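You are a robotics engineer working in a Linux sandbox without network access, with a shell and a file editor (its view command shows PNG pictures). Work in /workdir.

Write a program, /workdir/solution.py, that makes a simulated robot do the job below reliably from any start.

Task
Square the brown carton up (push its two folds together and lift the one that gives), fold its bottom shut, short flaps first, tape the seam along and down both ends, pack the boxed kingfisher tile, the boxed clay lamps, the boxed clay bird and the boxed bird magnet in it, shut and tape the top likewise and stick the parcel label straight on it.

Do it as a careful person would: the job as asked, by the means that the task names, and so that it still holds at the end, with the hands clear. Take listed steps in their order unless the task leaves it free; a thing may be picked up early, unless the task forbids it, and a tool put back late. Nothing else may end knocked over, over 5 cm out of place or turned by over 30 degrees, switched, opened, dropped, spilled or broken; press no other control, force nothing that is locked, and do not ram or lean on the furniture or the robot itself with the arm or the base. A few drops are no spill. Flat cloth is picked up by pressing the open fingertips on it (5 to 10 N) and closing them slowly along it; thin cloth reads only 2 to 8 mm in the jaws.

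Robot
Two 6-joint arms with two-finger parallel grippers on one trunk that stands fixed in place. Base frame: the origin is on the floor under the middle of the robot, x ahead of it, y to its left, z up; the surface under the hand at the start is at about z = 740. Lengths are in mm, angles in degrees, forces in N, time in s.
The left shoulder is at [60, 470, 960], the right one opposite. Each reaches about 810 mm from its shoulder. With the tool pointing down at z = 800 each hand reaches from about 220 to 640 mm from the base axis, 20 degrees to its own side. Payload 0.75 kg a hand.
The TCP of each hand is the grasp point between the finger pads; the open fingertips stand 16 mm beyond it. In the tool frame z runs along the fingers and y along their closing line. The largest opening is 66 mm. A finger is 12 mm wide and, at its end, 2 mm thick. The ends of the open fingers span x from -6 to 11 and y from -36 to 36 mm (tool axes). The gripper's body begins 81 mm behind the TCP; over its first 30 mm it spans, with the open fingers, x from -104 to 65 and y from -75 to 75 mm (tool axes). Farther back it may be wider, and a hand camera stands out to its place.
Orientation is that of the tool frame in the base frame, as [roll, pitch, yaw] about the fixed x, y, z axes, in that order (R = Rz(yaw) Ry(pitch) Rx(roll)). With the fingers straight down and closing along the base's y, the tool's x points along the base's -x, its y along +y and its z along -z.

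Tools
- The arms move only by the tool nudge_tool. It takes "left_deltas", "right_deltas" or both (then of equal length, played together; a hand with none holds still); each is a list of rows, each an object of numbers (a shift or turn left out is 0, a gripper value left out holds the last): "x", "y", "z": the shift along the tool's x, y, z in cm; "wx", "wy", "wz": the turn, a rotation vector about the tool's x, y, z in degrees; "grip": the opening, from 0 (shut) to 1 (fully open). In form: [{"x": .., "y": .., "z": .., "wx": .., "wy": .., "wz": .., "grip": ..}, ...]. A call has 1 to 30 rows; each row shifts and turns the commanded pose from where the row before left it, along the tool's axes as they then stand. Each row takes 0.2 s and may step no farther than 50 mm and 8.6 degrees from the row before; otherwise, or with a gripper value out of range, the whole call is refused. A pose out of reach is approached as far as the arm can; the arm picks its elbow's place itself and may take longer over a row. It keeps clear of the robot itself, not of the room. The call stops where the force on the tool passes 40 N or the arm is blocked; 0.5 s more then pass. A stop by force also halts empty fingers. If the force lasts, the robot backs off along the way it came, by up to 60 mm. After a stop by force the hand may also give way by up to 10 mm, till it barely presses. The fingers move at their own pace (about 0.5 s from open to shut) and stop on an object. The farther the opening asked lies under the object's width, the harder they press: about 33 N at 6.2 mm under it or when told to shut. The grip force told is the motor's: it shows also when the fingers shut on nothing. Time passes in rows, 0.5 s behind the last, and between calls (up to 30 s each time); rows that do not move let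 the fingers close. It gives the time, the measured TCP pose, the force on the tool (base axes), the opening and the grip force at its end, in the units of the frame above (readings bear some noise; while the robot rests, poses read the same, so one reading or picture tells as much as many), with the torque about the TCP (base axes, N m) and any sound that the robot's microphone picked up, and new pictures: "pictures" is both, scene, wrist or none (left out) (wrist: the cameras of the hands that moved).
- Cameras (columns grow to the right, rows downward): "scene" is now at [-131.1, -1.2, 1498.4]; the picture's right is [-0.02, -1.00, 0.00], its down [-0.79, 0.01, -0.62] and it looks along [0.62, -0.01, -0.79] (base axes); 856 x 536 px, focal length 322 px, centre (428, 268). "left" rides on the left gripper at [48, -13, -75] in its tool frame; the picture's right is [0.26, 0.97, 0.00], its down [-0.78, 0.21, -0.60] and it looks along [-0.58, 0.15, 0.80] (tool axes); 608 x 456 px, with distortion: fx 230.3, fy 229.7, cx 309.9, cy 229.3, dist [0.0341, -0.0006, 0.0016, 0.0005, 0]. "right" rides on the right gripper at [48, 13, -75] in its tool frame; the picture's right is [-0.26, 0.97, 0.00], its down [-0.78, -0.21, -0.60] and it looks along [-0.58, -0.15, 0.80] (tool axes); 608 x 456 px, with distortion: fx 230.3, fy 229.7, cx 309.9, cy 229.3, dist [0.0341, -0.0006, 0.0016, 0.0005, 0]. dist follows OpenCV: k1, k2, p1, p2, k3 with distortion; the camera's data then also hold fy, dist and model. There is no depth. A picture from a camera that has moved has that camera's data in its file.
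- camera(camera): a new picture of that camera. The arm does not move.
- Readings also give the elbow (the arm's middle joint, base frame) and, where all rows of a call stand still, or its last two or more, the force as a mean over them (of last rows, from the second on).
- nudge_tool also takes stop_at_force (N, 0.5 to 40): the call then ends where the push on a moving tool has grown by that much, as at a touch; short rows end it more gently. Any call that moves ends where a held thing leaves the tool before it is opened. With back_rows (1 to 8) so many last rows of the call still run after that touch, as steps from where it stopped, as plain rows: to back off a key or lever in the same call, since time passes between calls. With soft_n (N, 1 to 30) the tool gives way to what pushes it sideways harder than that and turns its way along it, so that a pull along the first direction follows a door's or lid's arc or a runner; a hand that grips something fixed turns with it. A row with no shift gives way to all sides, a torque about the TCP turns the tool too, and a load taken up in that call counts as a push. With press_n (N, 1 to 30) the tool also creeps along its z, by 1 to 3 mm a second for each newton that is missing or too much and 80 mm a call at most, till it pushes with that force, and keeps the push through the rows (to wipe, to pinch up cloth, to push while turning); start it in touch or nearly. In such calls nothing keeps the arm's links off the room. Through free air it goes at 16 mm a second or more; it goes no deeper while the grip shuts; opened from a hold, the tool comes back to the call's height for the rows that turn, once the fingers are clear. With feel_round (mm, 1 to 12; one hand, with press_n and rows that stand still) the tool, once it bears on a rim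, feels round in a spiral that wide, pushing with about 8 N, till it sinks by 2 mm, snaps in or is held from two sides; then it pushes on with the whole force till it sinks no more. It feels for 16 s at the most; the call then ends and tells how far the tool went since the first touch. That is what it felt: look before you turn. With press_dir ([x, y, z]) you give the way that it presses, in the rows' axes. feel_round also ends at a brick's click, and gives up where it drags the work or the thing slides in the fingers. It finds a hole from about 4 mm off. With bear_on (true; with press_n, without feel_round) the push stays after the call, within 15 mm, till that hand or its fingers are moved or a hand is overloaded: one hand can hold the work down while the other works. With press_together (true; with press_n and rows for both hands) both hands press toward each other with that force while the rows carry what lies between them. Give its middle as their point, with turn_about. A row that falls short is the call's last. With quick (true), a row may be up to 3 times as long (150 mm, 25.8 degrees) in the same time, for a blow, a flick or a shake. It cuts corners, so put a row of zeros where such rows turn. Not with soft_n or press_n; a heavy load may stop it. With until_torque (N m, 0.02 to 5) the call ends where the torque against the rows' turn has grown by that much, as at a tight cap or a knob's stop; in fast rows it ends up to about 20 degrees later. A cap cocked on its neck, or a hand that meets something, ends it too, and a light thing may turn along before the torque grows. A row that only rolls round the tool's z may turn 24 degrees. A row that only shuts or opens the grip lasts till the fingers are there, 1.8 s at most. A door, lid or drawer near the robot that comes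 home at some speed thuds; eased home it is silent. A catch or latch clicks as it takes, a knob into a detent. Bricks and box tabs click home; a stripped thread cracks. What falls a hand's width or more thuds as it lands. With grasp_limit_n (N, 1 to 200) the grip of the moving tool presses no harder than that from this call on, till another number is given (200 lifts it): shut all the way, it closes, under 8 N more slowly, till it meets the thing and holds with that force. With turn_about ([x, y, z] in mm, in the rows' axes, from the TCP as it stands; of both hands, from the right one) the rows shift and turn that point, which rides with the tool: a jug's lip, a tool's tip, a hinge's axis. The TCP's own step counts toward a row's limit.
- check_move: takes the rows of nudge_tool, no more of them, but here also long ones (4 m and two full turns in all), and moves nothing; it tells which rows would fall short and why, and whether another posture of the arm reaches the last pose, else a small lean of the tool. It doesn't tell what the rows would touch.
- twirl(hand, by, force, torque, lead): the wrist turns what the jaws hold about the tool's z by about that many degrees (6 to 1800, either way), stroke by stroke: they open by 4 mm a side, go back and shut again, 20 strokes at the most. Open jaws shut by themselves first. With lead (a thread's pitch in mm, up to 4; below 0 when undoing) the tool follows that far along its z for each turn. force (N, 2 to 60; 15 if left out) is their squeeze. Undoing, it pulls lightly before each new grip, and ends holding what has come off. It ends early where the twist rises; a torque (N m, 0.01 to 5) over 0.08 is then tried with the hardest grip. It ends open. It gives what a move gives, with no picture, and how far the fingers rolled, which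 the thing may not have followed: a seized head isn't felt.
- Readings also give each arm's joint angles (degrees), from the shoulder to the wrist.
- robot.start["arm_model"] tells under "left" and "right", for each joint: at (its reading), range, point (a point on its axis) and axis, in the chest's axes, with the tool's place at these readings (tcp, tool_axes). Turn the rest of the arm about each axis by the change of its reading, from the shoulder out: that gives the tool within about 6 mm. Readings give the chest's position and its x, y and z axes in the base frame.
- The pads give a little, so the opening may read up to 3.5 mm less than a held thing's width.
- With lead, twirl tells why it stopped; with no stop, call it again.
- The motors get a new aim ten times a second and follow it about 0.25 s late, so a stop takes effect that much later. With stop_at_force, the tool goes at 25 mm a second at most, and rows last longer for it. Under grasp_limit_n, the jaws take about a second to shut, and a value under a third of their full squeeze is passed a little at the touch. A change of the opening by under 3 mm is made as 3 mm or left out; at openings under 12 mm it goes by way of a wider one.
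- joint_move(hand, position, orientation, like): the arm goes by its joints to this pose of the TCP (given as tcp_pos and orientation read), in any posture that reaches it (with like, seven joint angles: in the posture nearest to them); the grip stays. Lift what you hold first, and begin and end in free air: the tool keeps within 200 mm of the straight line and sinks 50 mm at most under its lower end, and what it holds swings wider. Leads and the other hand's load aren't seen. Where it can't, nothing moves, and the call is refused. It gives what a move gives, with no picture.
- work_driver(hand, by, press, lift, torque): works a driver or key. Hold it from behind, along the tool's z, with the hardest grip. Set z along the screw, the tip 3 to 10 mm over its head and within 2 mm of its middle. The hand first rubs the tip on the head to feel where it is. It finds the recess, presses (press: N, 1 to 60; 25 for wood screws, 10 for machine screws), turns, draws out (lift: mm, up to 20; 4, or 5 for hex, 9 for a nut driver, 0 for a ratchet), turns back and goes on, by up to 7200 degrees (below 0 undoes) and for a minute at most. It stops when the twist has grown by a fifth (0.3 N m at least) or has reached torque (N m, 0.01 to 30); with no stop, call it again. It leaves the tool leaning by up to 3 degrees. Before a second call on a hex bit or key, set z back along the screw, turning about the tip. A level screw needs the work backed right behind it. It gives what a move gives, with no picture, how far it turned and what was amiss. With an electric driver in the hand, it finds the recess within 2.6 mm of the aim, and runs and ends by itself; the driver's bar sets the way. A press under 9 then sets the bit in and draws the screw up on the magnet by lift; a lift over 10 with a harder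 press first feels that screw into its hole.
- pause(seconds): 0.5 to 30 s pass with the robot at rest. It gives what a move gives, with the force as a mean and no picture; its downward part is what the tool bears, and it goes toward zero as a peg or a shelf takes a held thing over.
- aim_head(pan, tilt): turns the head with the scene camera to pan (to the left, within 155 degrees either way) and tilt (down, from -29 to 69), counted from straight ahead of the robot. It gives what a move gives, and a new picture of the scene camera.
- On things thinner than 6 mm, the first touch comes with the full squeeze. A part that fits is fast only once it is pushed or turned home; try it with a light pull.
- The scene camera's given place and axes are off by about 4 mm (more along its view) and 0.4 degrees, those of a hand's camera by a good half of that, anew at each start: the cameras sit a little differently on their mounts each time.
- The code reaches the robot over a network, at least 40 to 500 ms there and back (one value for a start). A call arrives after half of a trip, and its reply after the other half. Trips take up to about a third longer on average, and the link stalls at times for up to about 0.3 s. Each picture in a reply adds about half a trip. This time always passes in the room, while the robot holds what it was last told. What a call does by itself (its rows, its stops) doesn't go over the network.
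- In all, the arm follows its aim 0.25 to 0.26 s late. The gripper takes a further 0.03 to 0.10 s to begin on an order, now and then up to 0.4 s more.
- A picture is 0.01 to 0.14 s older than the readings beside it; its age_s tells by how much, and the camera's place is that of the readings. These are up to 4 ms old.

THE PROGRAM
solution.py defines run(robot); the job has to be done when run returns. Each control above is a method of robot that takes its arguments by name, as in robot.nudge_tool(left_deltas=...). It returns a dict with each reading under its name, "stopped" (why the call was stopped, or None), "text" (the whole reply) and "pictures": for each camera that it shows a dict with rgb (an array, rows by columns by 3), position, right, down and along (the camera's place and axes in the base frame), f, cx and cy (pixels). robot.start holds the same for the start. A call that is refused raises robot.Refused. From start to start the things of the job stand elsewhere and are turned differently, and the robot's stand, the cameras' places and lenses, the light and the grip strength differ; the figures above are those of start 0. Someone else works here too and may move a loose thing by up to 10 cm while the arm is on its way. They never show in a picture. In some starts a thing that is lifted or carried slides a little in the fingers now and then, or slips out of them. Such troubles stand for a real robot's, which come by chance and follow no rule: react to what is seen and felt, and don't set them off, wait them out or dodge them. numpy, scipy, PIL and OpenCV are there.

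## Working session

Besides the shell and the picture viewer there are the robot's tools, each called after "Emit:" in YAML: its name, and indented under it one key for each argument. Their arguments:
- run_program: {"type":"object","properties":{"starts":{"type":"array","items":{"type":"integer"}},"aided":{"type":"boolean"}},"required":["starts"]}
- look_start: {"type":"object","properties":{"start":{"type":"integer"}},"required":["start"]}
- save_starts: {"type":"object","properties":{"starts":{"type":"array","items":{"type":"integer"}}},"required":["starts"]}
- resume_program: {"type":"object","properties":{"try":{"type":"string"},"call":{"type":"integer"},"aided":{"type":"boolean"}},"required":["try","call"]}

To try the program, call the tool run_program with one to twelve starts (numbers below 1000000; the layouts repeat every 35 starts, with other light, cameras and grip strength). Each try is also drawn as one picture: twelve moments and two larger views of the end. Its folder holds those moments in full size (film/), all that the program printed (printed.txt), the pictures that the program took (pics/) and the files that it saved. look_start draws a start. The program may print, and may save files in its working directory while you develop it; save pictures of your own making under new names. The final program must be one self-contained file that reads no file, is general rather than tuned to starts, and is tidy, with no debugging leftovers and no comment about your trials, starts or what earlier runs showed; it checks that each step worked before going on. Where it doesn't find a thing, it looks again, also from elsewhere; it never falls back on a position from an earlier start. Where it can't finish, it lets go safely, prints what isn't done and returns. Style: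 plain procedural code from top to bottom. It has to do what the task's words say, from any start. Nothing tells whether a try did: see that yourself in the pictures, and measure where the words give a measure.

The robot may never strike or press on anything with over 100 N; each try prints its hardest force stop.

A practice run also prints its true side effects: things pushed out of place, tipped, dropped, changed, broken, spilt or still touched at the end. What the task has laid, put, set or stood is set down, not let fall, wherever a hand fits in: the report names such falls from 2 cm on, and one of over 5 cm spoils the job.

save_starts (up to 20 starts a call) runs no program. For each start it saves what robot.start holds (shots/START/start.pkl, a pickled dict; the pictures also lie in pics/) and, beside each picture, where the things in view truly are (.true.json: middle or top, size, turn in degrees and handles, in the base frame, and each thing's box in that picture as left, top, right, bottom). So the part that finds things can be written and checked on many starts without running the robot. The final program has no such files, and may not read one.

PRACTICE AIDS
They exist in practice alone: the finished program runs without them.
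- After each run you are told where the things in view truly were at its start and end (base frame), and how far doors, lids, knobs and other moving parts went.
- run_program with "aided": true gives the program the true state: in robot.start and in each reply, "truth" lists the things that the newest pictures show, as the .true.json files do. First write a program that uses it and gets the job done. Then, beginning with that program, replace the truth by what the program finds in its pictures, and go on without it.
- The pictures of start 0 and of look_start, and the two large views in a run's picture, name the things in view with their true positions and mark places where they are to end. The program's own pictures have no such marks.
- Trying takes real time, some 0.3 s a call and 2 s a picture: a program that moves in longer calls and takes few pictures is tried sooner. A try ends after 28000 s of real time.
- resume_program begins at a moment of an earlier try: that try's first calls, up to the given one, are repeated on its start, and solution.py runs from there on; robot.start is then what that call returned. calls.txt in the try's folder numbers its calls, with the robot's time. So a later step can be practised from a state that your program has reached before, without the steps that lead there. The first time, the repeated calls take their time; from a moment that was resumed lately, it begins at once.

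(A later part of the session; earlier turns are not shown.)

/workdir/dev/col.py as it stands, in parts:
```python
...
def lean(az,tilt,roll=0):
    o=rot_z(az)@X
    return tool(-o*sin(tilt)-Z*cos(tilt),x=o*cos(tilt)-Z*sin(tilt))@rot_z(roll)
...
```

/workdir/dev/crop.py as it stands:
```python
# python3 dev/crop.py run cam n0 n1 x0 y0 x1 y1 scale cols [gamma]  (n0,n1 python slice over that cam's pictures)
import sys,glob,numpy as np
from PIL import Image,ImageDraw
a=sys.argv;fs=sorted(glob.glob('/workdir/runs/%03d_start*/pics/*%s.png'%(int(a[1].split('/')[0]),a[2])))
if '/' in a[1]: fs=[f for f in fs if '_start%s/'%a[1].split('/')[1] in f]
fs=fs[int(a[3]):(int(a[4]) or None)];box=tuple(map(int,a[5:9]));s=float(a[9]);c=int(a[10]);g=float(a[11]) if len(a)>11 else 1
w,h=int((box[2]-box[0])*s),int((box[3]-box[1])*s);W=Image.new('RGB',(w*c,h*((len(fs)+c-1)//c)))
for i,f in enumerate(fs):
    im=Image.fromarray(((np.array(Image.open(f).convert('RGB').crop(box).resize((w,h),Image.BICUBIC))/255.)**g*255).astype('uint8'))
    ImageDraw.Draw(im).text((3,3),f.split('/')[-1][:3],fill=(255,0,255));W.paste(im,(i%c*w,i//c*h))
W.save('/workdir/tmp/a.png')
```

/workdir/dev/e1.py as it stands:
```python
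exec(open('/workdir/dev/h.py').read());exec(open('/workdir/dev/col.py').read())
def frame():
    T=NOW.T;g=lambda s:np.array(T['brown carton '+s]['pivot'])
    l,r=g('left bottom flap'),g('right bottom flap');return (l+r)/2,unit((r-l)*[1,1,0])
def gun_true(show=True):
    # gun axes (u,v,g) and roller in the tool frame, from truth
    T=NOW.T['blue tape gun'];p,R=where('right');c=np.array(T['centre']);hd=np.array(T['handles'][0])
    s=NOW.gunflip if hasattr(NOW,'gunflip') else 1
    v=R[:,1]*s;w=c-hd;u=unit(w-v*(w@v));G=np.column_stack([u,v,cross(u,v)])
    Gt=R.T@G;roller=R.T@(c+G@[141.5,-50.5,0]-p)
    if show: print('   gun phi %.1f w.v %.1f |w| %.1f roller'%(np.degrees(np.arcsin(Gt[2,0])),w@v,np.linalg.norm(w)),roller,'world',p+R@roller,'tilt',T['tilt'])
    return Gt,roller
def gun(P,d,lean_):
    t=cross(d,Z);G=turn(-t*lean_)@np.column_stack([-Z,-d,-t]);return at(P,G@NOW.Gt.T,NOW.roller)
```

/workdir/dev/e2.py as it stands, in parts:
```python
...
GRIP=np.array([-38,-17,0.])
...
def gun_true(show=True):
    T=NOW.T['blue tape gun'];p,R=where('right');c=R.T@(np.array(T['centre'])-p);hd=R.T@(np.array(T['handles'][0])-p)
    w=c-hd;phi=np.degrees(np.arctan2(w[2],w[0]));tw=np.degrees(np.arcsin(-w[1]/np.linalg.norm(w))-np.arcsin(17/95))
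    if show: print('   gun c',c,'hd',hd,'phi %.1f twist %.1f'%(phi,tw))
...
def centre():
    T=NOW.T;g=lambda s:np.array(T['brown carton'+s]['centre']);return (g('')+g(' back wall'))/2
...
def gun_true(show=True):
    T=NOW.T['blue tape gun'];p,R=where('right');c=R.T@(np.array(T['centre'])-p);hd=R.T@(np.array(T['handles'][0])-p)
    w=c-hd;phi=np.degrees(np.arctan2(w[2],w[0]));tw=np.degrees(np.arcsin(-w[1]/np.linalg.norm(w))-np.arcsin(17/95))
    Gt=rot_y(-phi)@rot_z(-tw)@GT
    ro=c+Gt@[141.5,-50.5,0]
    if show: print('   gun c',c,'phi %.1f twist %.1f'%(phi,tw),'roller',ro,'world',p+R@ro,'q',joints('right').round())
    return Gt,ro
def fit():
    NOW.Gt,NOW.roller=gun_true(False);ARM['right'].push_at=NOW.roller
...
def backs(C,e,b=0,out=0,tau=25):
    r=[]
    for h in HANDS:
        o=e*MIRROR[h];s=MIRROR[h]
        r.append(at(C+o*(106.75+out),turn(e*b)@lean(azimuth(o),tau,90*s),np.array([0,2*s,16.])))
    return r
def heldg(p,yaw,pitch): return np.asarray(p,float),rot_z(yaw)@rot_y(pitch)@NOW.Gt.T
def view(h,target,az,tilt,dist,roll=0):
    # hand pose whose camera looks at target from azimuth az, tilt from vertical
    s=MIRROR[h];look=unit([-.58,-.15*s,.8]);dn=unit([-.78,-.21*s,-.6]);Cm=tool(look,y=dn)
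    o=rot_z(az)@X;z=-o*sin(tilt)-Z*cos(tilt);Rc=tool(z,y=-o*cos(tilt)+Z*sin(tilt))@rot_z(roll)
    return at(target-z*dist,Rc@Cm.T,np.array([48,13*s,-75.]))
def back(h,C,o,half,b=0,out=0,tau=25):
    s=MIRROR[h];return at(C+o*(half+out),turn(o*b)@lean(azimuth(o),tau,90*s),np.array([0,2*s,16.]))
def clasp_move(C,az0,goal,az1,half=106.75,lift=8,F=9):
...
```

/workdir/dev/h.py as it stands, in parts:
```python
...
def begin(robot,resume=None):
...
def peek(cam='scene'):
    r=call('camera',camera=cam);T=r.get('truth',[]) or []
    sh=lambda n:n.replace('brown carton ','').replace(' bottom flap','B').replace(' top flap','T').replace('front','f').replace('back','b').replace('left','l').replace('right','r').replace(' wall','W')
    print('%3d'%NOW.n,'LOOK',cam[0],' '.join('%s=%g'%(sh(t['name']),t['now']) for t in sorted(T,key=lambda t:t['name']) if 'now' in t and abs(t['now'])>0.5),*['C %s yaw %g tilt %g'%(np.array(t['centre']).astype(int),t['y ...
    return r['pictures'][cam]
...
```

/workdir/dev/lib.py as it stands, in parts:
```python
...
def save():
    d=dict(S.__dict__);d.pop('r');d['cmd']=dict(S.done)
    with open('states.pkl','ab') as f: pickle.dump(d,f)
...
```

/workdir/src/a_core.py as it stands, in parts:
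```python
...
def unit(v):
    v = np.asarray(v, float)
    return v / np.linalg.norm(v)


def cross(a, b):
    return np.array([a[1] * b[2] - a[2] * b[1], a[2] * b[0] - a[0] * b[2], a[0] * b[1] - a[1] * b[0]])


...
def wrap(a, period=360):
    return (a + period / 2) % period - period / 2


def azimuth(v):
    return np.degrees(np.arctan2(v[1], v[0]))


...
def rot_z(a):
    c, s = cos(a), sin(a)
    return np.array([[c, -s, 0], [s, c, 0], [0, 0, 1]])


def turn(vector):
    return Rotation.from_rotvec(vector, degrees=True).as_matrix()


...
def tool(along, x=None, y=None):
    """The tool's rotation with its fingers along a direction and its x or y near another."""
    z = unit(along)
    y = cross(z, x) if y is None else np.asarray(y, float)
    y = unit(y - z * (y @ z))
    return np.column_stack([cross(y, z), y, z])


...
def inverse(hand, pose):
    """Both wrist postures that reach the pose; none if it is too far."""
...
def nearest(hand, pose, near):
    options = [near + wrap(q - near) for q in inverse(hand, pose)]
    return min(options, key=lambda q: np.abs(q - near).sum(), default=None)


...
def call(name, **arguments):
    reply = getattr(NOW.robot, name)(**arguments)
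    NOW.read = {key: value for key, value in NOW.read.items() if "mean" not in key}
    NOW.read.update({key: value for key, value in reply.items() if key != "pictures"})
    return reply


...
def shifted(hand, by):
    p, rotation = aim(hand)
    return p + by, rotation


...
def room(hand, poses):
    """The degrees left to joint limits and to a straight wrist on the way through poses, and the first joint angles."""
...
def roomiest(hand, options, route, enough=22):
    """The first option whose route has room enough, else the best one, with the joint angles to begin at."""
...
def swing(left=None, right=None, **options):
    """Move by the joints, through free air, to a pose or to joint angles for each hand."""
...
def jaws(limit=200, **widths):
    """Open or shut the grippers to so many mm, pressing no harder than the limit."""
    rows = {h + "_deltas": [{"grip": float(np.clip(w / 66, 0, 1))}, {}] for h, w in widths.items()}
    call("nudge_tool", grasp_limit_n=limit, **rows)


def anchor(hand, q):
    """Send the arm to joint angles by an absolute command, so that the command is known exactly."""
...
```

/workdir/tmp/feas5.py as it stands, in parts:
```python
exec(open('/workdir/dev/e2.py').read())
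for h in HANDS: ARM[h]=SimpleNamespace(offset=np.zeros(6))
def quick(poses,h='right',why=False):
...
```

```bash
cd /workdir && grep -v LOOK runs/059_start1/printed.txt | cut -c1-200; python3 dev/crop.py 59 scene 0 0 290 130 570 370 1.1 5
```

```text
173 jaws {'right': (22.0, 6.8)}
176 jaws {'right': (21.8, 32.4)}
   gun c [ 34.3 -16.2  -3.2] phi 3.1 twist 0.5 roller [176.   33.2   4.4] world [ 525.7 -162.   941.2] q [ 30.   6. 128.  -0. -63.   0.]
    ready s -126.1 h -48.7 lat 0.3 lean -30.7 side -0.1 phi 3.0 tw -0.0  F d,t,z -3.4 3.8 -6.3 g 21.8
== CK 183 ready t 324.4
    push4 s -121.0 h -51.4 lat 3.2 lean -28.3 side 0.8 phi 3.5 tw -1.1  F d,t,z -7.9 3.8 -6.5 g 21.8
    push9 s -120.6 h -58.8 lat 1.2 lean -24.4 side -0.4 phi 2.7 tw -4.9  F d,t,z -8.6 4.2 -6.1 g 22.7
    push13 s -120.8 h -64.9 lat 3.8 lean -21.5 side -0.1 phi 3.3 tw -7.8  F d,t,z -8.3 4.8 -5.8 g 23.3
== CK 189 wall t 329.5
    up s -120.9 h -40.5 lat 5.1 lean -21.1 side 0.2 phi 3.5 tw -9.1  F d,t,z -4.4 0.8 -8.4 g 23.8
    up s -121.1 h -18.7 lat 5.1 lean -21.0 side 0.2 phi 3.5 tw -9.3  F d,t,z -4.6 0.8 -8.3 g 23.8
    off s -120.0 h -3.9 lat 1.4 lean -29.1 side 1.0 phi 3.9 tw -1.0  F d,t,z -0.4 1.2 -7.1 g 22.0
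== CK 195 up t 335.5
     s -96.3 h 11.7 lat 3.9 lean -20.1 side 1.2 phi 4.5 tw -0.9  F d,t,z -3.0 4.7 -5.4 g 21.8
     s -93.6 h 11.9 lat 2.2 lean -17.1 side 1.2 phi 4.1 tw 0.1  F d,t,z -3.1 4.1 2.1 g 21.8
    mid s 15.1 h 11.9 lat -1.4 lean -19.0 side -0.3 phi 3.0 tw 2.0  F d,t,z -2.2 4.7 0.9 g 22.0
== CK 201 mid t 343.9
    left s 9.4 h 11.6 lat -3.6 lean -18.2 side -0.4 phi 2.9 tw 1.8  F d,t,z 0.9 3.7 -1.1 g 22.0
    edge s 120.2 h 2.3 lat -7.8 lean -18.0 side -1.8 phi 2.9 tw 1.6  F d,t,z 0.5 -4.9 -2.3 g 22.0
== CK 208 edge t 355.6
    round s 129.6 h -10.8 lat 2.8 lean 46.4 side 1.5 phi 4.6 tw 0.2  F d,t,z -3.9 -4.7 -3.8 g 21.8
== CK 211 round t 362.2
    wall2 s 122.5 h -24.7 lat 2.7 lean 41.0 side -0.8 phi 3.2 tw 6.2  F d,t,z 6.6 4.4 -6.1 g 23.1
    down s 123.8 h -30.5 lat 0.1 lean 41.2 side -1.2 phi 1.3 tw 7.2  F d,t,z 7.5 2.1 6.0 g 23.1
    down s 125.0 h -66.2 lat -1.1 lean 40.4 side -1.6 phi 1.9 tw 7.2  F d,t,z 6.0 -0.7 1.0 g 23.1
== CK 217 down t 368.5
    cut s 139.6 h -66.8 lat -6.6 lean 31.4 side -1.7 phi 1.6 tw 6.4  F d,t,z 3.9 6.0 -6.9 g 23.1
    cut s 146.9 h -61.9 lat -7.5 lean 21.2 side -1.6 phi 1.7 tw 5.9  F d,t,z 4.7 5.0 -5.6 g 23.1
    cut s 154.3 h -55.9 lat -5.6 lean 12.9 side -0.9 phi 1.7 tw 6.0  F d,t,z 5.5 5.1 -4.0 g 22.9
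     s 7.2 h 50.2 lat -0.6 lean -1.6 side 0.2 phi 3.8 tw 1.1  F d,t,z 0.6 6.4 -4.8 g 22.0
== CK 226 done t 383.4
```

View /workdir/tmp/a.png

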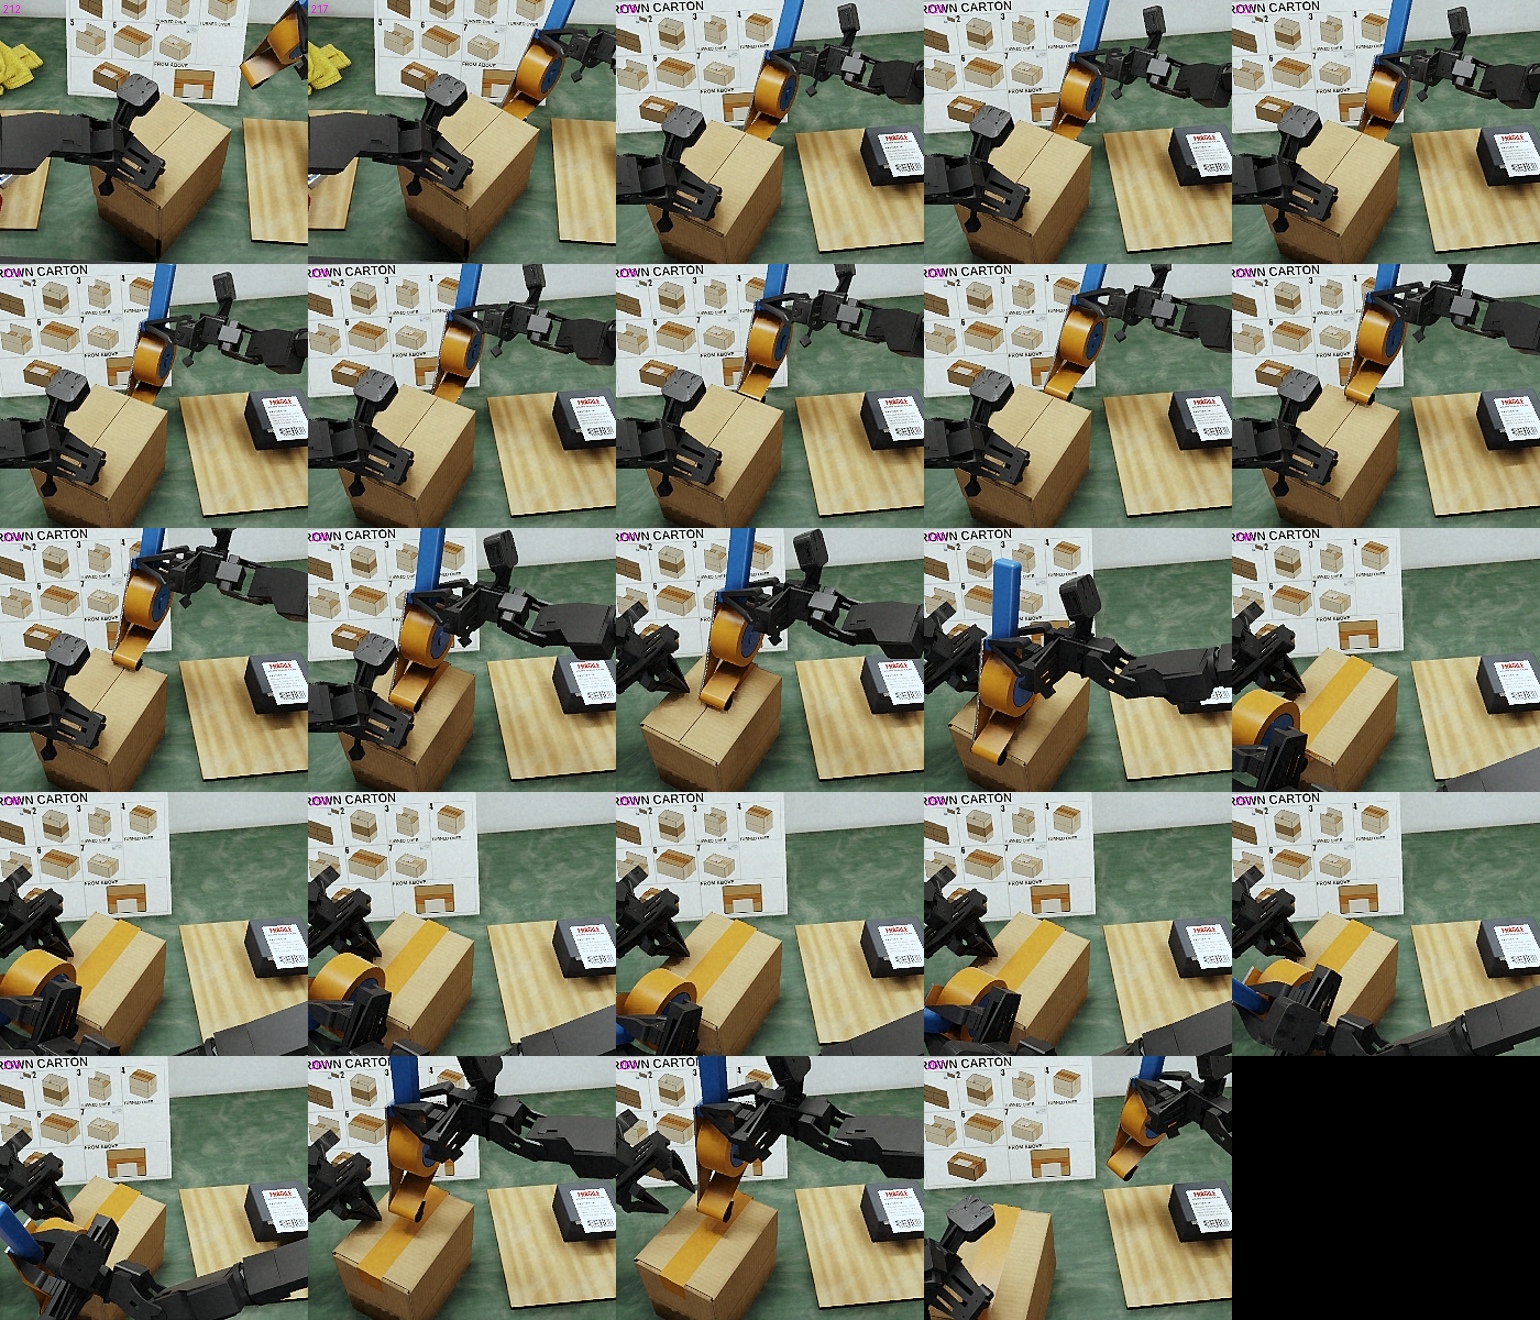

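```bash
cd /workdir
cat > solution.py <<'E'
exec(open('/workdir/dev/e2.py').read())
def put_gun():
    o=unit([430,250,0]);P=lambda a:(np.array([490,-220,1110.]),tool(o*cos(a)+Z*sin(a),x=-Z))
    up=lambda a:[q for q in inverse('right',P(a)) if abs(q[3])<90][0]
    go(right=P(0),speed=150);jaws(right=0,limit=8)
    go(right=P(-11));anchor('right',up(-25));go(right=P(-72),spin=25);peek();gun_true();jaws(right=0);peek();gun_true();fit()
    g=np.array([427,-245,772.])+rot_z(-2)@GRIP
    go(right=[heldg([430,-230,1070],-148,65),heldg([400,-250,1060],-80,50),heldg(g+Z*220,-10,40),heldg(g+Z*120,-2,0)],speed=150);peek();gun_true();fit()
    ARM['right'].load_at=NOW.Gt@[53,10,9.]
    go(right=heldg(g+Z*25,-2,0));ARM['right'].load=1.5
    go(right=heldg(g-Z*1,-2,0),speed=40);peek();gun_true()
    jaws(right=42);ARM['right'].load=0
    go(right=[shifted('right',Z*50-X*15),shifted('right',Z*160-X*30)]);peek();print(NOW.T['blue tape gun'])
def run(robot):
    begin(robot,('059_start1',226));VERB[0]=False
    C,e=NOW.C,NOW.e;d=-e;t=cross(d,Z)
    go(left=[shifted('left',Z*30+t*10),shifted('left',Z*70+t*60+Y*60)],push={'left':0*Z})
    put_gun();peek();ck('back')
    C,e=frame();C=C-Z*43
    go(right=shifted('right',Z*120))
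    clasp_move(C,azimuth(e),np.array([370,20,C[2]]),-90);peek();print(centre())
    ck('unyawed')
    C,e=frame();T=C+Z*5.75
    jaws(left=66,right=66)
    swing(*[view(h,T+e*MIRROR[h]*106.75-Z*25,azimuth(e*MIRROR[h]),55,190,0) for h in HANDS]);peek('left');peek('right')
    go(*[shifted(h,Z*30) for h in HANDS],grip={'left':0,'right':0})
    ck('seen')
    C,e=frame();m=cross(Z,e);P={'left':e*9,'right':-e*9};O={'left':0*Z,'right':0*Z}
    for k,(z0,z1) in enumerate(((740+76+50.5-8,740+78.5),(740+78.5,740+55+8))):
        if k==0: G=np.r_[C[:2],z0]
        route=lambda sg:[backs(G+Z*70,e,-45*sg,45),backs(G,e,-45*sg,12),backs(G,e,-45*sg)]+[backs(np.r_[G[:2],z],e,b*sg) for z,b in((z0+15,-45),(885,-22),(885,0),(870,22),(z1+15,45),(z1,45))]+[backs(np.r_[G[:2],z1],e,45*sg,15),backs(np.r_[G[:2],z1+70],e,45*sg,45)]
        for sg in(1,-1): print(sg,[room(h,[r[i] for r in route(sg)]) for i,h in enumerate(HANDS)])
        R=route(1);q=[room(h,[r[i] for r in R])[1] for i,h in enumerate(HANDS)]
        swing(*q);go(*R[1]);go(*R[2],speed=40,push=P)
        go([r[0] for r in R[3:9]],[r[1] for r in R[3:9]],speed=100);peek();print(centre())
        G=np.r_[G[:2],z1]
        go(*R[9],push=O,speed=60);go(*R[10]);peek();print(centre())
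        ck('turned')
E
```

```text
(no output)
```

Emit:
resume_program:
  try: "runs/059_start1"
  call: 226
  aided: true

```text
start 1: the program crashed; ended at 448 s after 35 calls; force stops 0; side effects: sh carton right is still touched; sh carton left is still touched; picture: runs/060_start1/film.png
truly, at the start (base frame, mm): brown carton middle [426.0, 110.0, 742.0], turned -88.0 degrees; boxed kingfisher tile middle [507.0, 516.0, 765.0], turned 157.0 degrees; brown carton inside top [382.0, 109.0, 818.0], turned -88.0 degrees; boxed clay lamps middle [310.0, 370.0, 767.0], turned 96.0 degrees; boxed clay bird middle [347.0, 485.0, 770.0], turned -3.0 degrees; boxed bird magnet middle [396.0, 339.0, 763.0], turned 55.0 degrees; parcel label middle [429.0, -378.0, 827.0], turned -92.0 degrees; brown carton back bottom flap middle [343.0, -43.0, 751.0], turned to 0.0 degrees (shut 90.0, open 0.0); brown carton back wall middle [432.0, -40.0, 751.0], turned to 178.0 degrees (shut 90.0, open 0.0); brown carton front bottom flap middle [338.0, 107.0, 742.0], turned to 0.0 degrees (shut 90.0, open 0.0); brown carton left bottom flap middle [340.0, 137.0, 748.0], turned to 0.0 degrees (shut 90.0, open 0.0); brown carton left wall middle [425.0, 140.0, 748.0], turned to 2.0 degrees (shut 90.0, open 0.0); brown carton back top flap middle [521.0, -36.0, 751.0], turned to 0.0 degrees (shut 90.0, open 0.0); brown carton front top flap middle [515.0, 114.0, 742.0], turned to 0.0 degrees (shut 90.0, open 0.0); brown carton left top flap middle [510.0, 144.0, 748.0], turned to 0.0 degrees (shut 90.0, open 0.0); order ware board middle [430.0, 384.0, 746.0], turned -88.0 degrees
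truly, at the end (base frame, mm): brown carton middle [292.0, 20.0, 866.0], turned -90.0 degrees; boxed kingfisher tile middle [507.0, 516.0, 765.0], turned 157.0 degrees; brown carton inside top [369.0, 20.0, 911.0], turned -90.0 degrees; boxed clay lamps middle [310.0, 370.0, 767.0], turned 96.0 degrees; boxed clay bird middle [347.0, 486.0, 770.0], turned -3.0 degrees; boxed bird magnet middle [396.0, 339.0, 763.0], turned 55.0 degrees; parcel label middle [429.0, -378.0, 827.0], turned -92.0 degrees; brown carton right wall middle [369.0, -88.0, 866.0], turned to 89.2 degrees (shut 90.0, open 0.0); brown carton left wall middle [369.0, 126.0, 866.0], turned to 89.3 degrees (shut 90.0, open 0.0); brown carton right bottom flap middle [369.0, -50.0, 913.0], turned to 90.0 degrees (shut 90.0, open 0.0); brown carton left bottom flap middle [368.0, 88.0, 913.0], turned to 90.0 degrees (shut 90.0, open 0.0); brown carton left top flap middle [369.0, 126.0, 782.0], turned to -0.0 degrees (shut 90.0, open 0.0); brown carton right top flap middle [368.0, -88.0, 782.0], turned to 0.0 degrees (shut 90.0, open 0.0); brown carton back bottom flap middle [407.0, 18.0, 917.0], turned to 90.3 degrees (shut 90.0, open 0.0); brown carton front bottom flap middle [330.0, 20.0, 917.0], turned to 90.2 degrees (shut 90.0, open 0.0); brown carton back wall middle [446.0, 18.0, 866.0], turned to 90.8 degrees (shut 90.0, open 0.0)
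truly, parts that move: brown carton back bottom flap turns from 90 (shut) to 0 (open) degrees: 0 at the start, 0 to 90.3 on the way, 90.3 at the end; brown carton back wall turns from 90 (shut) to 0 (open) degrees: 178 at the start, 90.7 to 178 on the way, 90.8 at the end; brown carton front bottom flap turns from 90 (shut) to 0 (open) degrees: 0 at the start, 0 to 90.3 on the way, 90.2 at the end; brown carton left bottom flap turns from 90 (shut) to 0 (open) degrees: 0 at the start, 0 to 90 on the way, 90 at the end; brown carton left wall turns from 90 (shut) to 0 (open) degrees: 2 at the start, 2 to 89.3 on the way, 89.3 at the end; brown carton back top flap turns from 90 (shut) to 0 (open) degrees: 0 at the start, 0 to 0 on the way, 0 at the end; brown carton front top flap turns from 90 (shut) to 0 (open) degrees: 0 at the start, -0.7 to 1.3 on the way, 0.9 at the end; brown carton left top flap turns from 90 (shut) to 0 (open) degrees: 0 at the start, 0 to 0 on the way, -0 at the end
90.3 bW=90.8 fB=90.2 lB=90 lW=89.2 rB=90 rW=89.2 C [314 -43 866] yaw -37 tilt 90
   gun c [ 46.3 -15.6  29.7] phi 48.4 twist -0.6 roller [139.9  36.3 135.2] world [ 392.9 -235.3  938. ] q [30. 17. 59. -0. 86.  0.]
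238 LOOK s bB=90.3 bW=90.8 fB=90.2 lB=90 lW=89.2 rB=90 C [314 -43 866] yaw -37 tilt 90
   gun c [ 43.3 -16.8  28.4] phi 47.5 twist -0.4 roller [138.8  34.6 132.4] world [ 577.8 -301.   906.8] q [ 50.   5. 135. -82.  36. -60.]
241 LOOK s bB=90.3 bW=90.8 fB=90.2 lB=90 lW=89.2 rB=90 C [314 -43 866] yaw -37 tilt 90
   gun c [ 43.6 -17.1  28.4] phi 47.5 twist -0.4 roller [138.9  34.5 132.5] world [ 577.2 -304.5  781.9] q [  50.   29.  135. -114.   39.  -19.]
242 jaws {'right': (41.8, 0.1)}
244 LOOK s bB=90.3 bW=90.8 fB=90.2 lB=90 lW=89.2 rB=90 C [314 -43 866] yaw -37 tilt 90
{'name': 'blue tape gun', 'centre': [438.0, -248.0, 781.0], 'size': [307.0, 125.0, 58.0], 'yaw': -3.0, 'tilt': 0, 'foot_top_z': [752.0, 810.0], 'handles': [[344.0, -261.0, 781.0]]}
245 LOOK s bB=90.3 bW=90.8 fB=90.2 lB=90 lW=89.2 rB=90 C [314 -43 866] yaw -37 tilt 90
== CK 245 back t 412.3
left 0 (np.float64(29.141229252261965), array([ 71.6,  -2.3, 117.4, -19.8,  45.7, 136.5]))
right 15 (np.float64(23.732621869541312), array([ 32.4,  46.2,  43.1,  28.6,  86.7, -25. ]))
253 LOOK s bB=90.3 bW=90.8 fB=90.2 lB=90 lW=89.2 rB=90 rW=89.2 C [290  20 866] yaw -90 tilt 90
[366.5  19.5 866. ]
== CK 253 unyawed t 430.0
254 jaws {'left': (66.0, 0.0), 'right': (66.0, 0.2)}
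256 LOOK l bB=90.3 fB=90.2 lB=90 lW=89.2 rB=90 rW=89.2 C [290  20 866] yaw -90 tilt 90
257 LOOK r bB=90.3 fB=90.2 lB=90 lW=89.2 rB=90 rW=89.2 C [290  20 866] yaw -90 tilt 90
== CK 258 seen t 437.3
1 [(-99, None), (np.float64(2.9395680641551607), array([28.9, 35.8, 74.1, 43.3, 96.6, 34.2]))]
-1 [(np.float64(7.902548318061144), array([ 50.3,  -3.7, 134.7, -90. ,  12.7, 123.7])), (np.float64(13.514723191731182), array([ 55.7,   1.4, 128.4, -82.8,  17.2, 120.2]))]
Traceback (most recent call last):
  File "solution.py", line 35, in run
    go([r[0] for r in R[3:9]],[r[1] for r in R[3:9]],speed=100);peek();print(centre())
    ~~^^^^^^^^^^^^^^^^^^^^^^^^^^^^^^^^^^^^^^^^^^^^^^^^^^^^^^^^^
  File "/workdir/src/a_core.py", line 269, in go
    raise Failed("a pose is out of reach")
<run_path>.Failed: a pose is out of reach
```

```bash
cd /workdir && cut -c1-220 runs/060_start1/printed.txt | head -30; python3 - <<'E'
import glob
from PIL import Image
fs=sorted(glob.glob('runs/060_start1/pics/*.png'))
H=[f for f in fs if 'scene' not in f][-2:];S=[f for f in fs if 'scene' in f][-6:]
W=Image.new('RGB',(1200,900))
for i,f in enumerate(H): W.paste(Image.open(f).rotate(180).crop((4,0,604,380)),(600*i,0))
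for i,f in enumerate(S): W.paste(Image.open(f).crop((230,130,630,390)),(400*(i%3),380+260*(i//3)))
W.save('tmp/a.png')
E
```

```text
229 jaws {'right': (22.0, 7.1)}
233 LOOK s bB=90.3 bW=90.8 fB=90.2 lB=90 lW=89.2 rB=90 rW=89.2 C [314 -43 866] yaw -37 tilt 90
   gun c [ 46.6 -15.8  29.5] phi 48.0 twist -0.5 roller [141.   36.  134.2] world [ 392.7 -235.4  938. ] q [30. 17. 60. -0. 85.  0.]
234 jaws {'right': (21.8, 32.0)}
235 LOOK s bB=90.3 bW=90.8 fB=90.2 lB=90 lW=89.2 rB=90 rW=89.2 C [314 -43 866] yaw -37 tilt 90
   gun c [ 46.3 -15.6  29.7] phi 48.4 twist -0.6 roller [139.9  36.3 135.2] world [ 392.9 -235.3  938. ] q [30. 17. 59. -0. 86.  0.]
238 LOOK s bB=90.3 bW=90.8 fB=90.2 lB=90 lW=89.2 rB=90 C [314 -43 866] yaw -37 tilt 90
   gun c [ 43.3 -16.8  28.4] phi 47.5 twist -0.4 roller [138.8  34.6 132.4] world [ 577.8 -301.   906.8] q [ 50.   5. 135. -82.  36. -60.]
241 LOOK s bB=90.3 bW=90.8 fB=90.2 lB=90 lW=89.2 rB=90 C [314 -43 866] yaw -37 tilt 90
   gun c [ 43.6 -17.1  28.4] phi 47.5 twist -0.4 roller [138.9  34.5 132.5] world [ 577.2 -304.5  781.9] q [  50.   29.  135. -114.   39.  -19.]
242 jaws {'right': (41.8, 0.1)}
244 LOOK s bB=90.3 bW=90.8 fB=90.2 lB=90 lW=89.2 rB=90 C [314 -43 866] yaw -37 tilt 90
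{'name': 'blue tape gun', 'centre': [438.0, -248.0, 781.0], 'size': [307.0, 125.0, 58.0], 'yaw': -3.0, 'tilt': 0, 'foot_top_z': [752.0, 810.0], 'handles': [[344.0, -261.0, 781.0]]}
245 LOOK s bB=90.3 bW=90.8 fB=90.2 lB=90 lW=89.2 rB=90 C [314 -43 866] yaw -37 tilt 90
== CK 245 back t 412.3
left 0 (np.float64(29.141229252261965), array([ 71.6,  -2.3, 117.4, -19.8,  45.7, 136.5]))
right 15 (np.float64(23.732621869541312), array([ 32.4,  46.2,  43.1,  28.6,  86.7, -25. ]))
253 LOOK s bB=90.3 bW=90.8 fB=90.2 lB=90 lW=89.2 rB=90 rW=89.2 C [290  20 866] yaw -90 tilt 90
[366.5  19.5 866. ]
== CK 253 unyawed t 430.0
254 jaws {'left': (66.0, 0.0), 'right': (66.0, 0.2)}
256 LOOK l bB=90.3 fB=90.2 lB=90 lW=89.2 rB=90 rW=89.2 C [290  20 866] yaw -90 tilt 90
257 LOOK r bB=90.3 fB=90.2 lB=90 lW=89.2 rB=90 rW=89.2 C [290  20 866] yaw -90 tilt 90
== CK 258 seen t 437.3
1 [(-99, None), (np.float64(2.9395680641551607), array([28.9, 35.8, 74.1, 43.3, 96.6, 34.2]))]
-1 [(np.float64(7.902548318061144), array([ 50.3,  -3.7, 134.7, -90. ,  12.7, 123.7])), (np.float64(13.514723191731182), array([ 55.7,   1.4, 128.4, -82.8,  17.2, 120.2]))]
Traceback (most recent call last):
```

View /workdir/tmp/a.png

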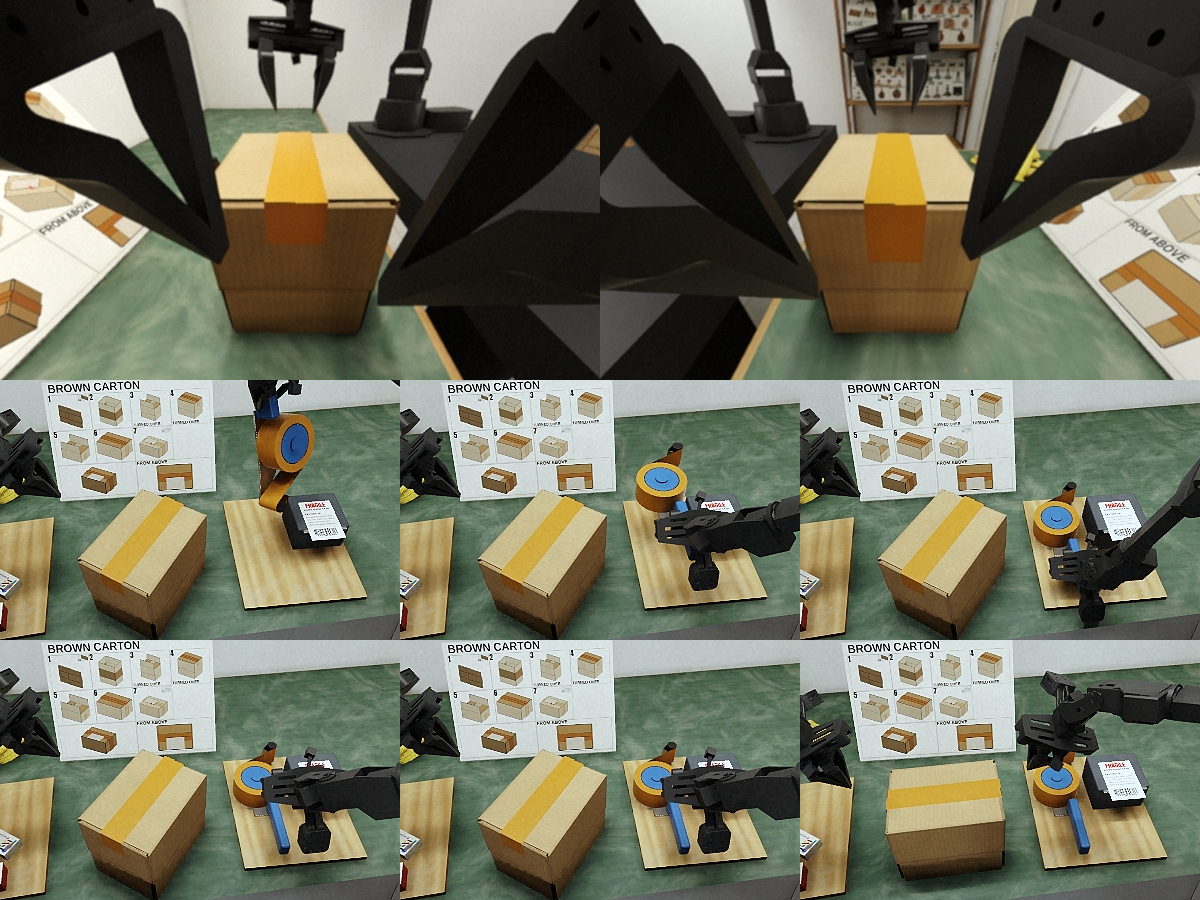

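```bash
cd /workdir
cat > tmp/feas7.py <<'E'
exec(open('/workdir/tmp/feas5.py').read().split("if __name__")[0])
def bk(h,C,o,half,b,out,tau,flip):
    s=MIRROR[h]*flip;return at(C+o*(half+out),turn(o*MIRROR[h]*b)@lean(azimuth(o),tau,90*s),np.array([0,2*s,16.]))
def rt(h,xy,az,z0,z1,b0,sg,tau,flip):
    o=rot_z(az)@X*MIRROR[h];P=lambda z,b,out=0:bk(h,np.r_[xy,z],o,106.75,b0+sg*b,out,tau,flip)
    return [P(z0+60,-45,30),P(z0,-45,12),P(z0,-45),P(z0+15,-45),P(880,-22),P(880,0),P(865,22),P(z1+15,45),P(z1,45),P(z1,45,15),P(z1+60,45,30)]
for xy in((350,60),(390,60),(420,60),(350,-130),(390,-130),(420,-130)):
  for sg in(1,-1):
    out=[]
    for h in HANDS:
      for z0,z1 in((858,818),(818,803)):
        res=[(quick(rt(h,xy,-90,z0,z1,b0,sg,tau,fl),h,True),tau,b0,fl) for tau in(25,40) for b0 in(-15,0,15) for fl in(1,)]
        r=max(res);out.append('%s %3d %-4s t%d b%3d'%(h[0],*r[0],*r[1:3]))
    print(xy,sg,' | '.join(out))
for h in HANDS:
  R=rt(h,(390,20),-90,858,818,0,-1,40,1)
  for q in inverse(h,R[0]):
    print()
    for p in R[1::2]:
        q=nearest(h,p,q);print(q.round())
E
python3 tmp/feas7.py
```

```text
(350, 60) 1 l  21 s@10 t40 b-15 | l  22 s@6  t40 b-15 | r  12 6@9  t25 b  0 | r   9 4@8  t40 b-15
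(350, 60) -1 l  18 s@3  t40 b-15 | l  21 2@8  t40 b-15 | r  17 2@8  t25 b  0 | r  13 6@1  t25 b  0
(390, 60) 1 l  22 2@2  t40 b-15 | l  17 2@2  t40 b-15 | r  13 E@3  t25 b  0 | r   9 6@9  t25 b  0
(390, 60) -1 l  17 2@8  t40 b-15 | l  15 2@8  t40 b-15 | r  13 6@1  t25 b 15 | r   8 2@8  t25 b  0
(420, 60) 1 l  18 4@8  t40 b  0 | l  17 4@8  t40 b  0 | r   6 2@2  t40 b-15 | r   2 6@9  t25 b 15
(420, 60) -1 l  20 s@3  t40 b  0 | l  18 4@2  t40 b  0 | r  13 6@1  t25 b 15 | r   5 6@1  t25 b 15
(350, -130) 1 l  17 6@9  t25 b 15 | l  15 6@9  t25 b 15 | r  24 5@0  t40 b-15 | r  25 2@2  t40 b-15
(350, -130) -1 l  16 2@8  t25 b 15 | l  15 2@8  t25 b 15 | r  25 2@8  t40 b-15 | r  23 2@8  t40 b-15
(390, -130) 1 l   4 s@6  t40 b 15 | l   4 E@3  t25 b 15 | r  27 4@8  t40 b  0 | r  25 4@8  t40 b  0
(390, -130) -1 l   4 E@7  t25 b 15 | l   5 E@7  t25 b 15 | r  28 s@3  t40 b  0 | r  26 2@8  t40 b  0
(420, -130) 1 l   1 s@6  t40 b 15 | l   1 s@6  t40 b 15 | r  27 5@0  t40 b  0 | r  24 2@2  t40 b  0
(420, -130) -1 l   0 s@4  t40 b 15 | l   0 s@4  t40 b 15 | r  24 2@8  t40 b  0 | r  22 2@8  t40 b  0

[  42.   15.  135.  165.   28. -138.]
[  43.   13.  133.  167.   24. -138.]
[  32.   18.  109.  234.  -43. -186.]
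[  24.   44.   83.  235.  -81. -162.]
[  23.   45.   85.  234.  -81. -165.]

[ 42.  15. 135. -15. -28.  42.]
[ 43.  13. 133. -13. -24.  42.]
[ 32.  18. 109.  54.  43.  -6.]
[24. 44. 83. 55. 81. 18.]
[23. 45. 85. 54. 81. 15.]

[  47.   19.  129.  174.   24. -144.]
[  49.   17.  126.  177.   21. -145.]
[  36.   21.  104.  232.  -41. -180.]
[  29.   47.   77.  237.  -80. -158.]
[  27.   48.   79.  236.  -80. -161.]

[ 47.  19. 129.  -6. -24.  36.]
[ 49.  17. 126.  -3. -21.  35.]
[ 36.  21. 104.  52.  41.  -0.]
[29. 47. 77. 57. 80. 22.]
[27. 48. 79. 56. 80. 19.]
```

```bash
cd /workdir && cat > tmp/feas7.py <<'E'
exec(open('/workdir/tmp/feas5.py').read().split("if __name__")[0])
def bk(h,C,o,half,b,out,tau,flip):
    s=MIRROR[h]*flip;return at(C+o*(half+out),turn(o*MIRROR[h]*b)@lean(azimuth(o),tau,90*s),np.array([0,2*s,16.]))
def rt(h,xy,az,z0,z1,b0,sg,tau,flip,B=35):
    o=rot_z(az)@X*MIRROR[h];P=lambda z,b,out=0:bk(h,np.r_[xy,z],o,106.75,b0+sg*b,out,tau,flip)
    return [P(z0+50,-B,30),P(z0,-B,12),P(z0,-B),P(z0+15,-B),P(880,-B/2),P(880,0),P(865,B/2),P(z1+35,B),P(z1,B),P(z1,B,15),P(z1+50,B,30)]
for xy in((330,60),(360,60),(390,60),(360,-30),(390,-30),(360,-130),(390,-130)):
  for sg in(1,-1):
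    out=[]
    for h in HANDS:
      for z0,z1 in((858,818),(818,803)):
        res=[(quick(rt(h,xy,-90,z0,z1,b0,sg,tau,fl),h,True),tau,b0,fl) for tau in(25,) for b0 in(-15,-8,0,8,15) for fl in(1,)]
        r=max(res);out.append('%s %3d %-4s t%d b%3d'%(h[0],*r[0],*r[1:3]))
    print(xy,sg,' | '.join(out))
E
python3 tmp/feas7.py
```

```text
(330, 60) 1 l   6 s@8  t25 b-15 | l   4 s@8  t25 b-15 | r  15 s@9  t25 b  0 | r  15 s@6  t25 b  0
(330, 60) -1 l  13 s@1  t25 b-15 | l   6 s@2  t25 b-15 | r  19 s@4  t25 b 15 | r  15 s@3  t25 b  0
(360, 60) 1 l   9 s@8  t25 b-15 | l   7 s@8  t25 b-15 | r  15 6@9  t25 b  8 | r  12 s@9  t25 b  0
(360, 60) -1 l  16 s@1  t25 b-15 | l   9 s@2  t25 b-15 | r  17 s@4  t25 b 15 | r  16 s@3  t25 b  8
(390, 60) 1 l  12 s@8  t25 b-15 | l  10 s@8  t25 b-15 | r  14 s@6  t25 b  8 | r  11 6@9  t25 b  8
(390, 60) -1 l  18 s@2  t25 b-15 | l  12 s@2  t25 b-15 | r  16 s@3  t25 b 15 | r  14 s@3  t25 b  8
(360, -30) 1 l  11 s@9  t25 b-15 | l  10 6@9  t25 b  0 | r   9 s@9  t25 b-15 | r   7 s@8  t25 b-15
(360, -30) -1 l  16 2@8  t25 b-15 | l  12 s@1  t25 b-15 | r  16 s@1  t25 b-15 | r   9 s@1  t25 b-15
(390, -30) 1 l  14 2@2  t25 b-15 | l  10 2@2  t25 b-15 | r  12 s@9  t25 b-15 | r  10 s@9  t25 b-15
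(390, -30) -1 l  13 s@3  t25 b 15 | l   8 s@0  t25 b  0 | r  16 2@8  t25 b-15 | r  12 s@1  t25 b-15
(360, -130) 1 l  23 s@6  t25 b 15 | l  21 2@2  t25 b 15 | r  12 s@8  t25 b-15 | r  11 s@8  t25 b-15
(360, -130) -1 l  21 2@8  t25 b 15 | l  19 2@8  t25 b 15 | r  18 s@2  t25 b-15 | r  12 s@2  t25 b-15
(390, -130) 1 l  14 E@3  t25 b 15 | l  16 2@2  t25 b 15 | r  15 s@8  t25 b-15 | r  13 s@8  t25 b-15
(390, -130) -1 l  16 2@8  t25 b 15 | l  15 2@8  t25 b 15 | r  20 s@2  t25 b-15 | r  15 s@2  t25 b-15
```

```bash
cd /workdir && cat >> dev/e2.py <<'E'
def turn_over(G,e):
    P={'left':e*9,'right':-e*9};O={'left':0*Z,'right':0*Z}
    for z0,z1,hi in((858.5,818.5,885),(818.5,803,855)):
        def route(h,opt):
            b0,tau=opt;s=MIRROR[h];K=lambda z,b,out=0:back(h,np.r_[G[:2],z],e*s,106.75,s*(b0-b),out,tau)
            return [K(z0+50,-35,35),K(z0,-35,12),K(z0,-35),K(z0+18,-35),K(hi,-17),K(hi,0),K(hi,17),K(z1+42,35),K(z1,35),K(z1,35,15),K(z1+50,35,35)]
        R,Q={},{}
        for h in HANDS:
            ARM[h].push_at=np.array([0,2*MIRROR[h],16.])
            opt,Q[h]=roomiest(h,[(b,t) for t in(25,22) for b in(0,-8,8,-15,15)],lambda o:route(h,o),20);R[h]=route(h,opt);print(h,opt,room(h,R[h]))
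        L,R=R['left'],R['right']
        swing(Q['left'],Q['right'],grip={'left':0,'right':0});go(L[1],R[1]);go(L[2],R[2],speed=40,push=P)
        print(go(L[3:8],R[3:8],speed=90,spin=22));peek();go(L[8],R[8],speed=40);peek()
        go(L[9],R[9],push=O,speed=60);go(L[10],R[10]);peek();print(centre())
        ck('turned')
def top_frame():
    T=NOW.T;g=lambda s:np.array(T['brown carton'+s]['centre']);C=centre();e=rot_z(wrap(T['brown carton']['yaw']+90,180)-90)@X
    return np.r_[C[:2],844.],e
E
cat > solution.py <<'E'
exec(open('/workdir/dev/e2.py').read())
def splay(C,outs,half,rot,amax,hold,r=55):
    A=lambda h,a:at(C+outs[h]*(half+r*sin(a)-5*cos(a))+Z*(r*cos(a)+3*sin(a)),rot(h,a),TIP)
    up=lambda P,z:(P[0]+Z*z,P[1])
    for h in HANDS: ARM[h].push_at=TIP
    R={h:[up(A(h,-18),55),A(h,-18)]+[A(h,a) for a in np.linspace(0,amax,7)] for h in HANDS}
    Q={h:room(h,R[h]) for h in HANDS};print(Q)
    swing(Q['left'][1],Q['right'][1]);go(R['left'][1],R['right'][1],speed=100)
    go(R['left'][2:],R['right'][2:],speed=70);call('pause',seconds=hold);peek()
    go(*[up(A(h,amax),110) for h in HANDS],speed=90);peek()
def run(robot):
    begin(robot,('060_start1',258));VERB[0]=False
    peek();C,e=frame()
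    turn_over(C,e)
    go(*[shifted(h,Z*110) for h in HANDS]);peek()
    for n,t in NOW.T.items():
        if 'top flap' in n or 'inside' in n: print(n,t.get('pivot'),t.get('top'))
    C,e=top_frame();m=cross(Z,e)
    splay(C-Z*4,{'left':-e,'right':e},105,lambda h,a:lean(azimuth(e*MIRROR[h]),np.interp(a,[0,80],[5,15]),90*MIRROR[h]),80,1)
    ck('short')
    C,e=top_frame();m=cross(Z,e)
    splay(C,{'left':m,'right':-m},75,lambda h,a:lean(azimuth(e*MIRROR[h]),np.interp(a,[0,100],[28,15]),0),105,2)
    ck('splayed')
E
```

```text
(no output)
```

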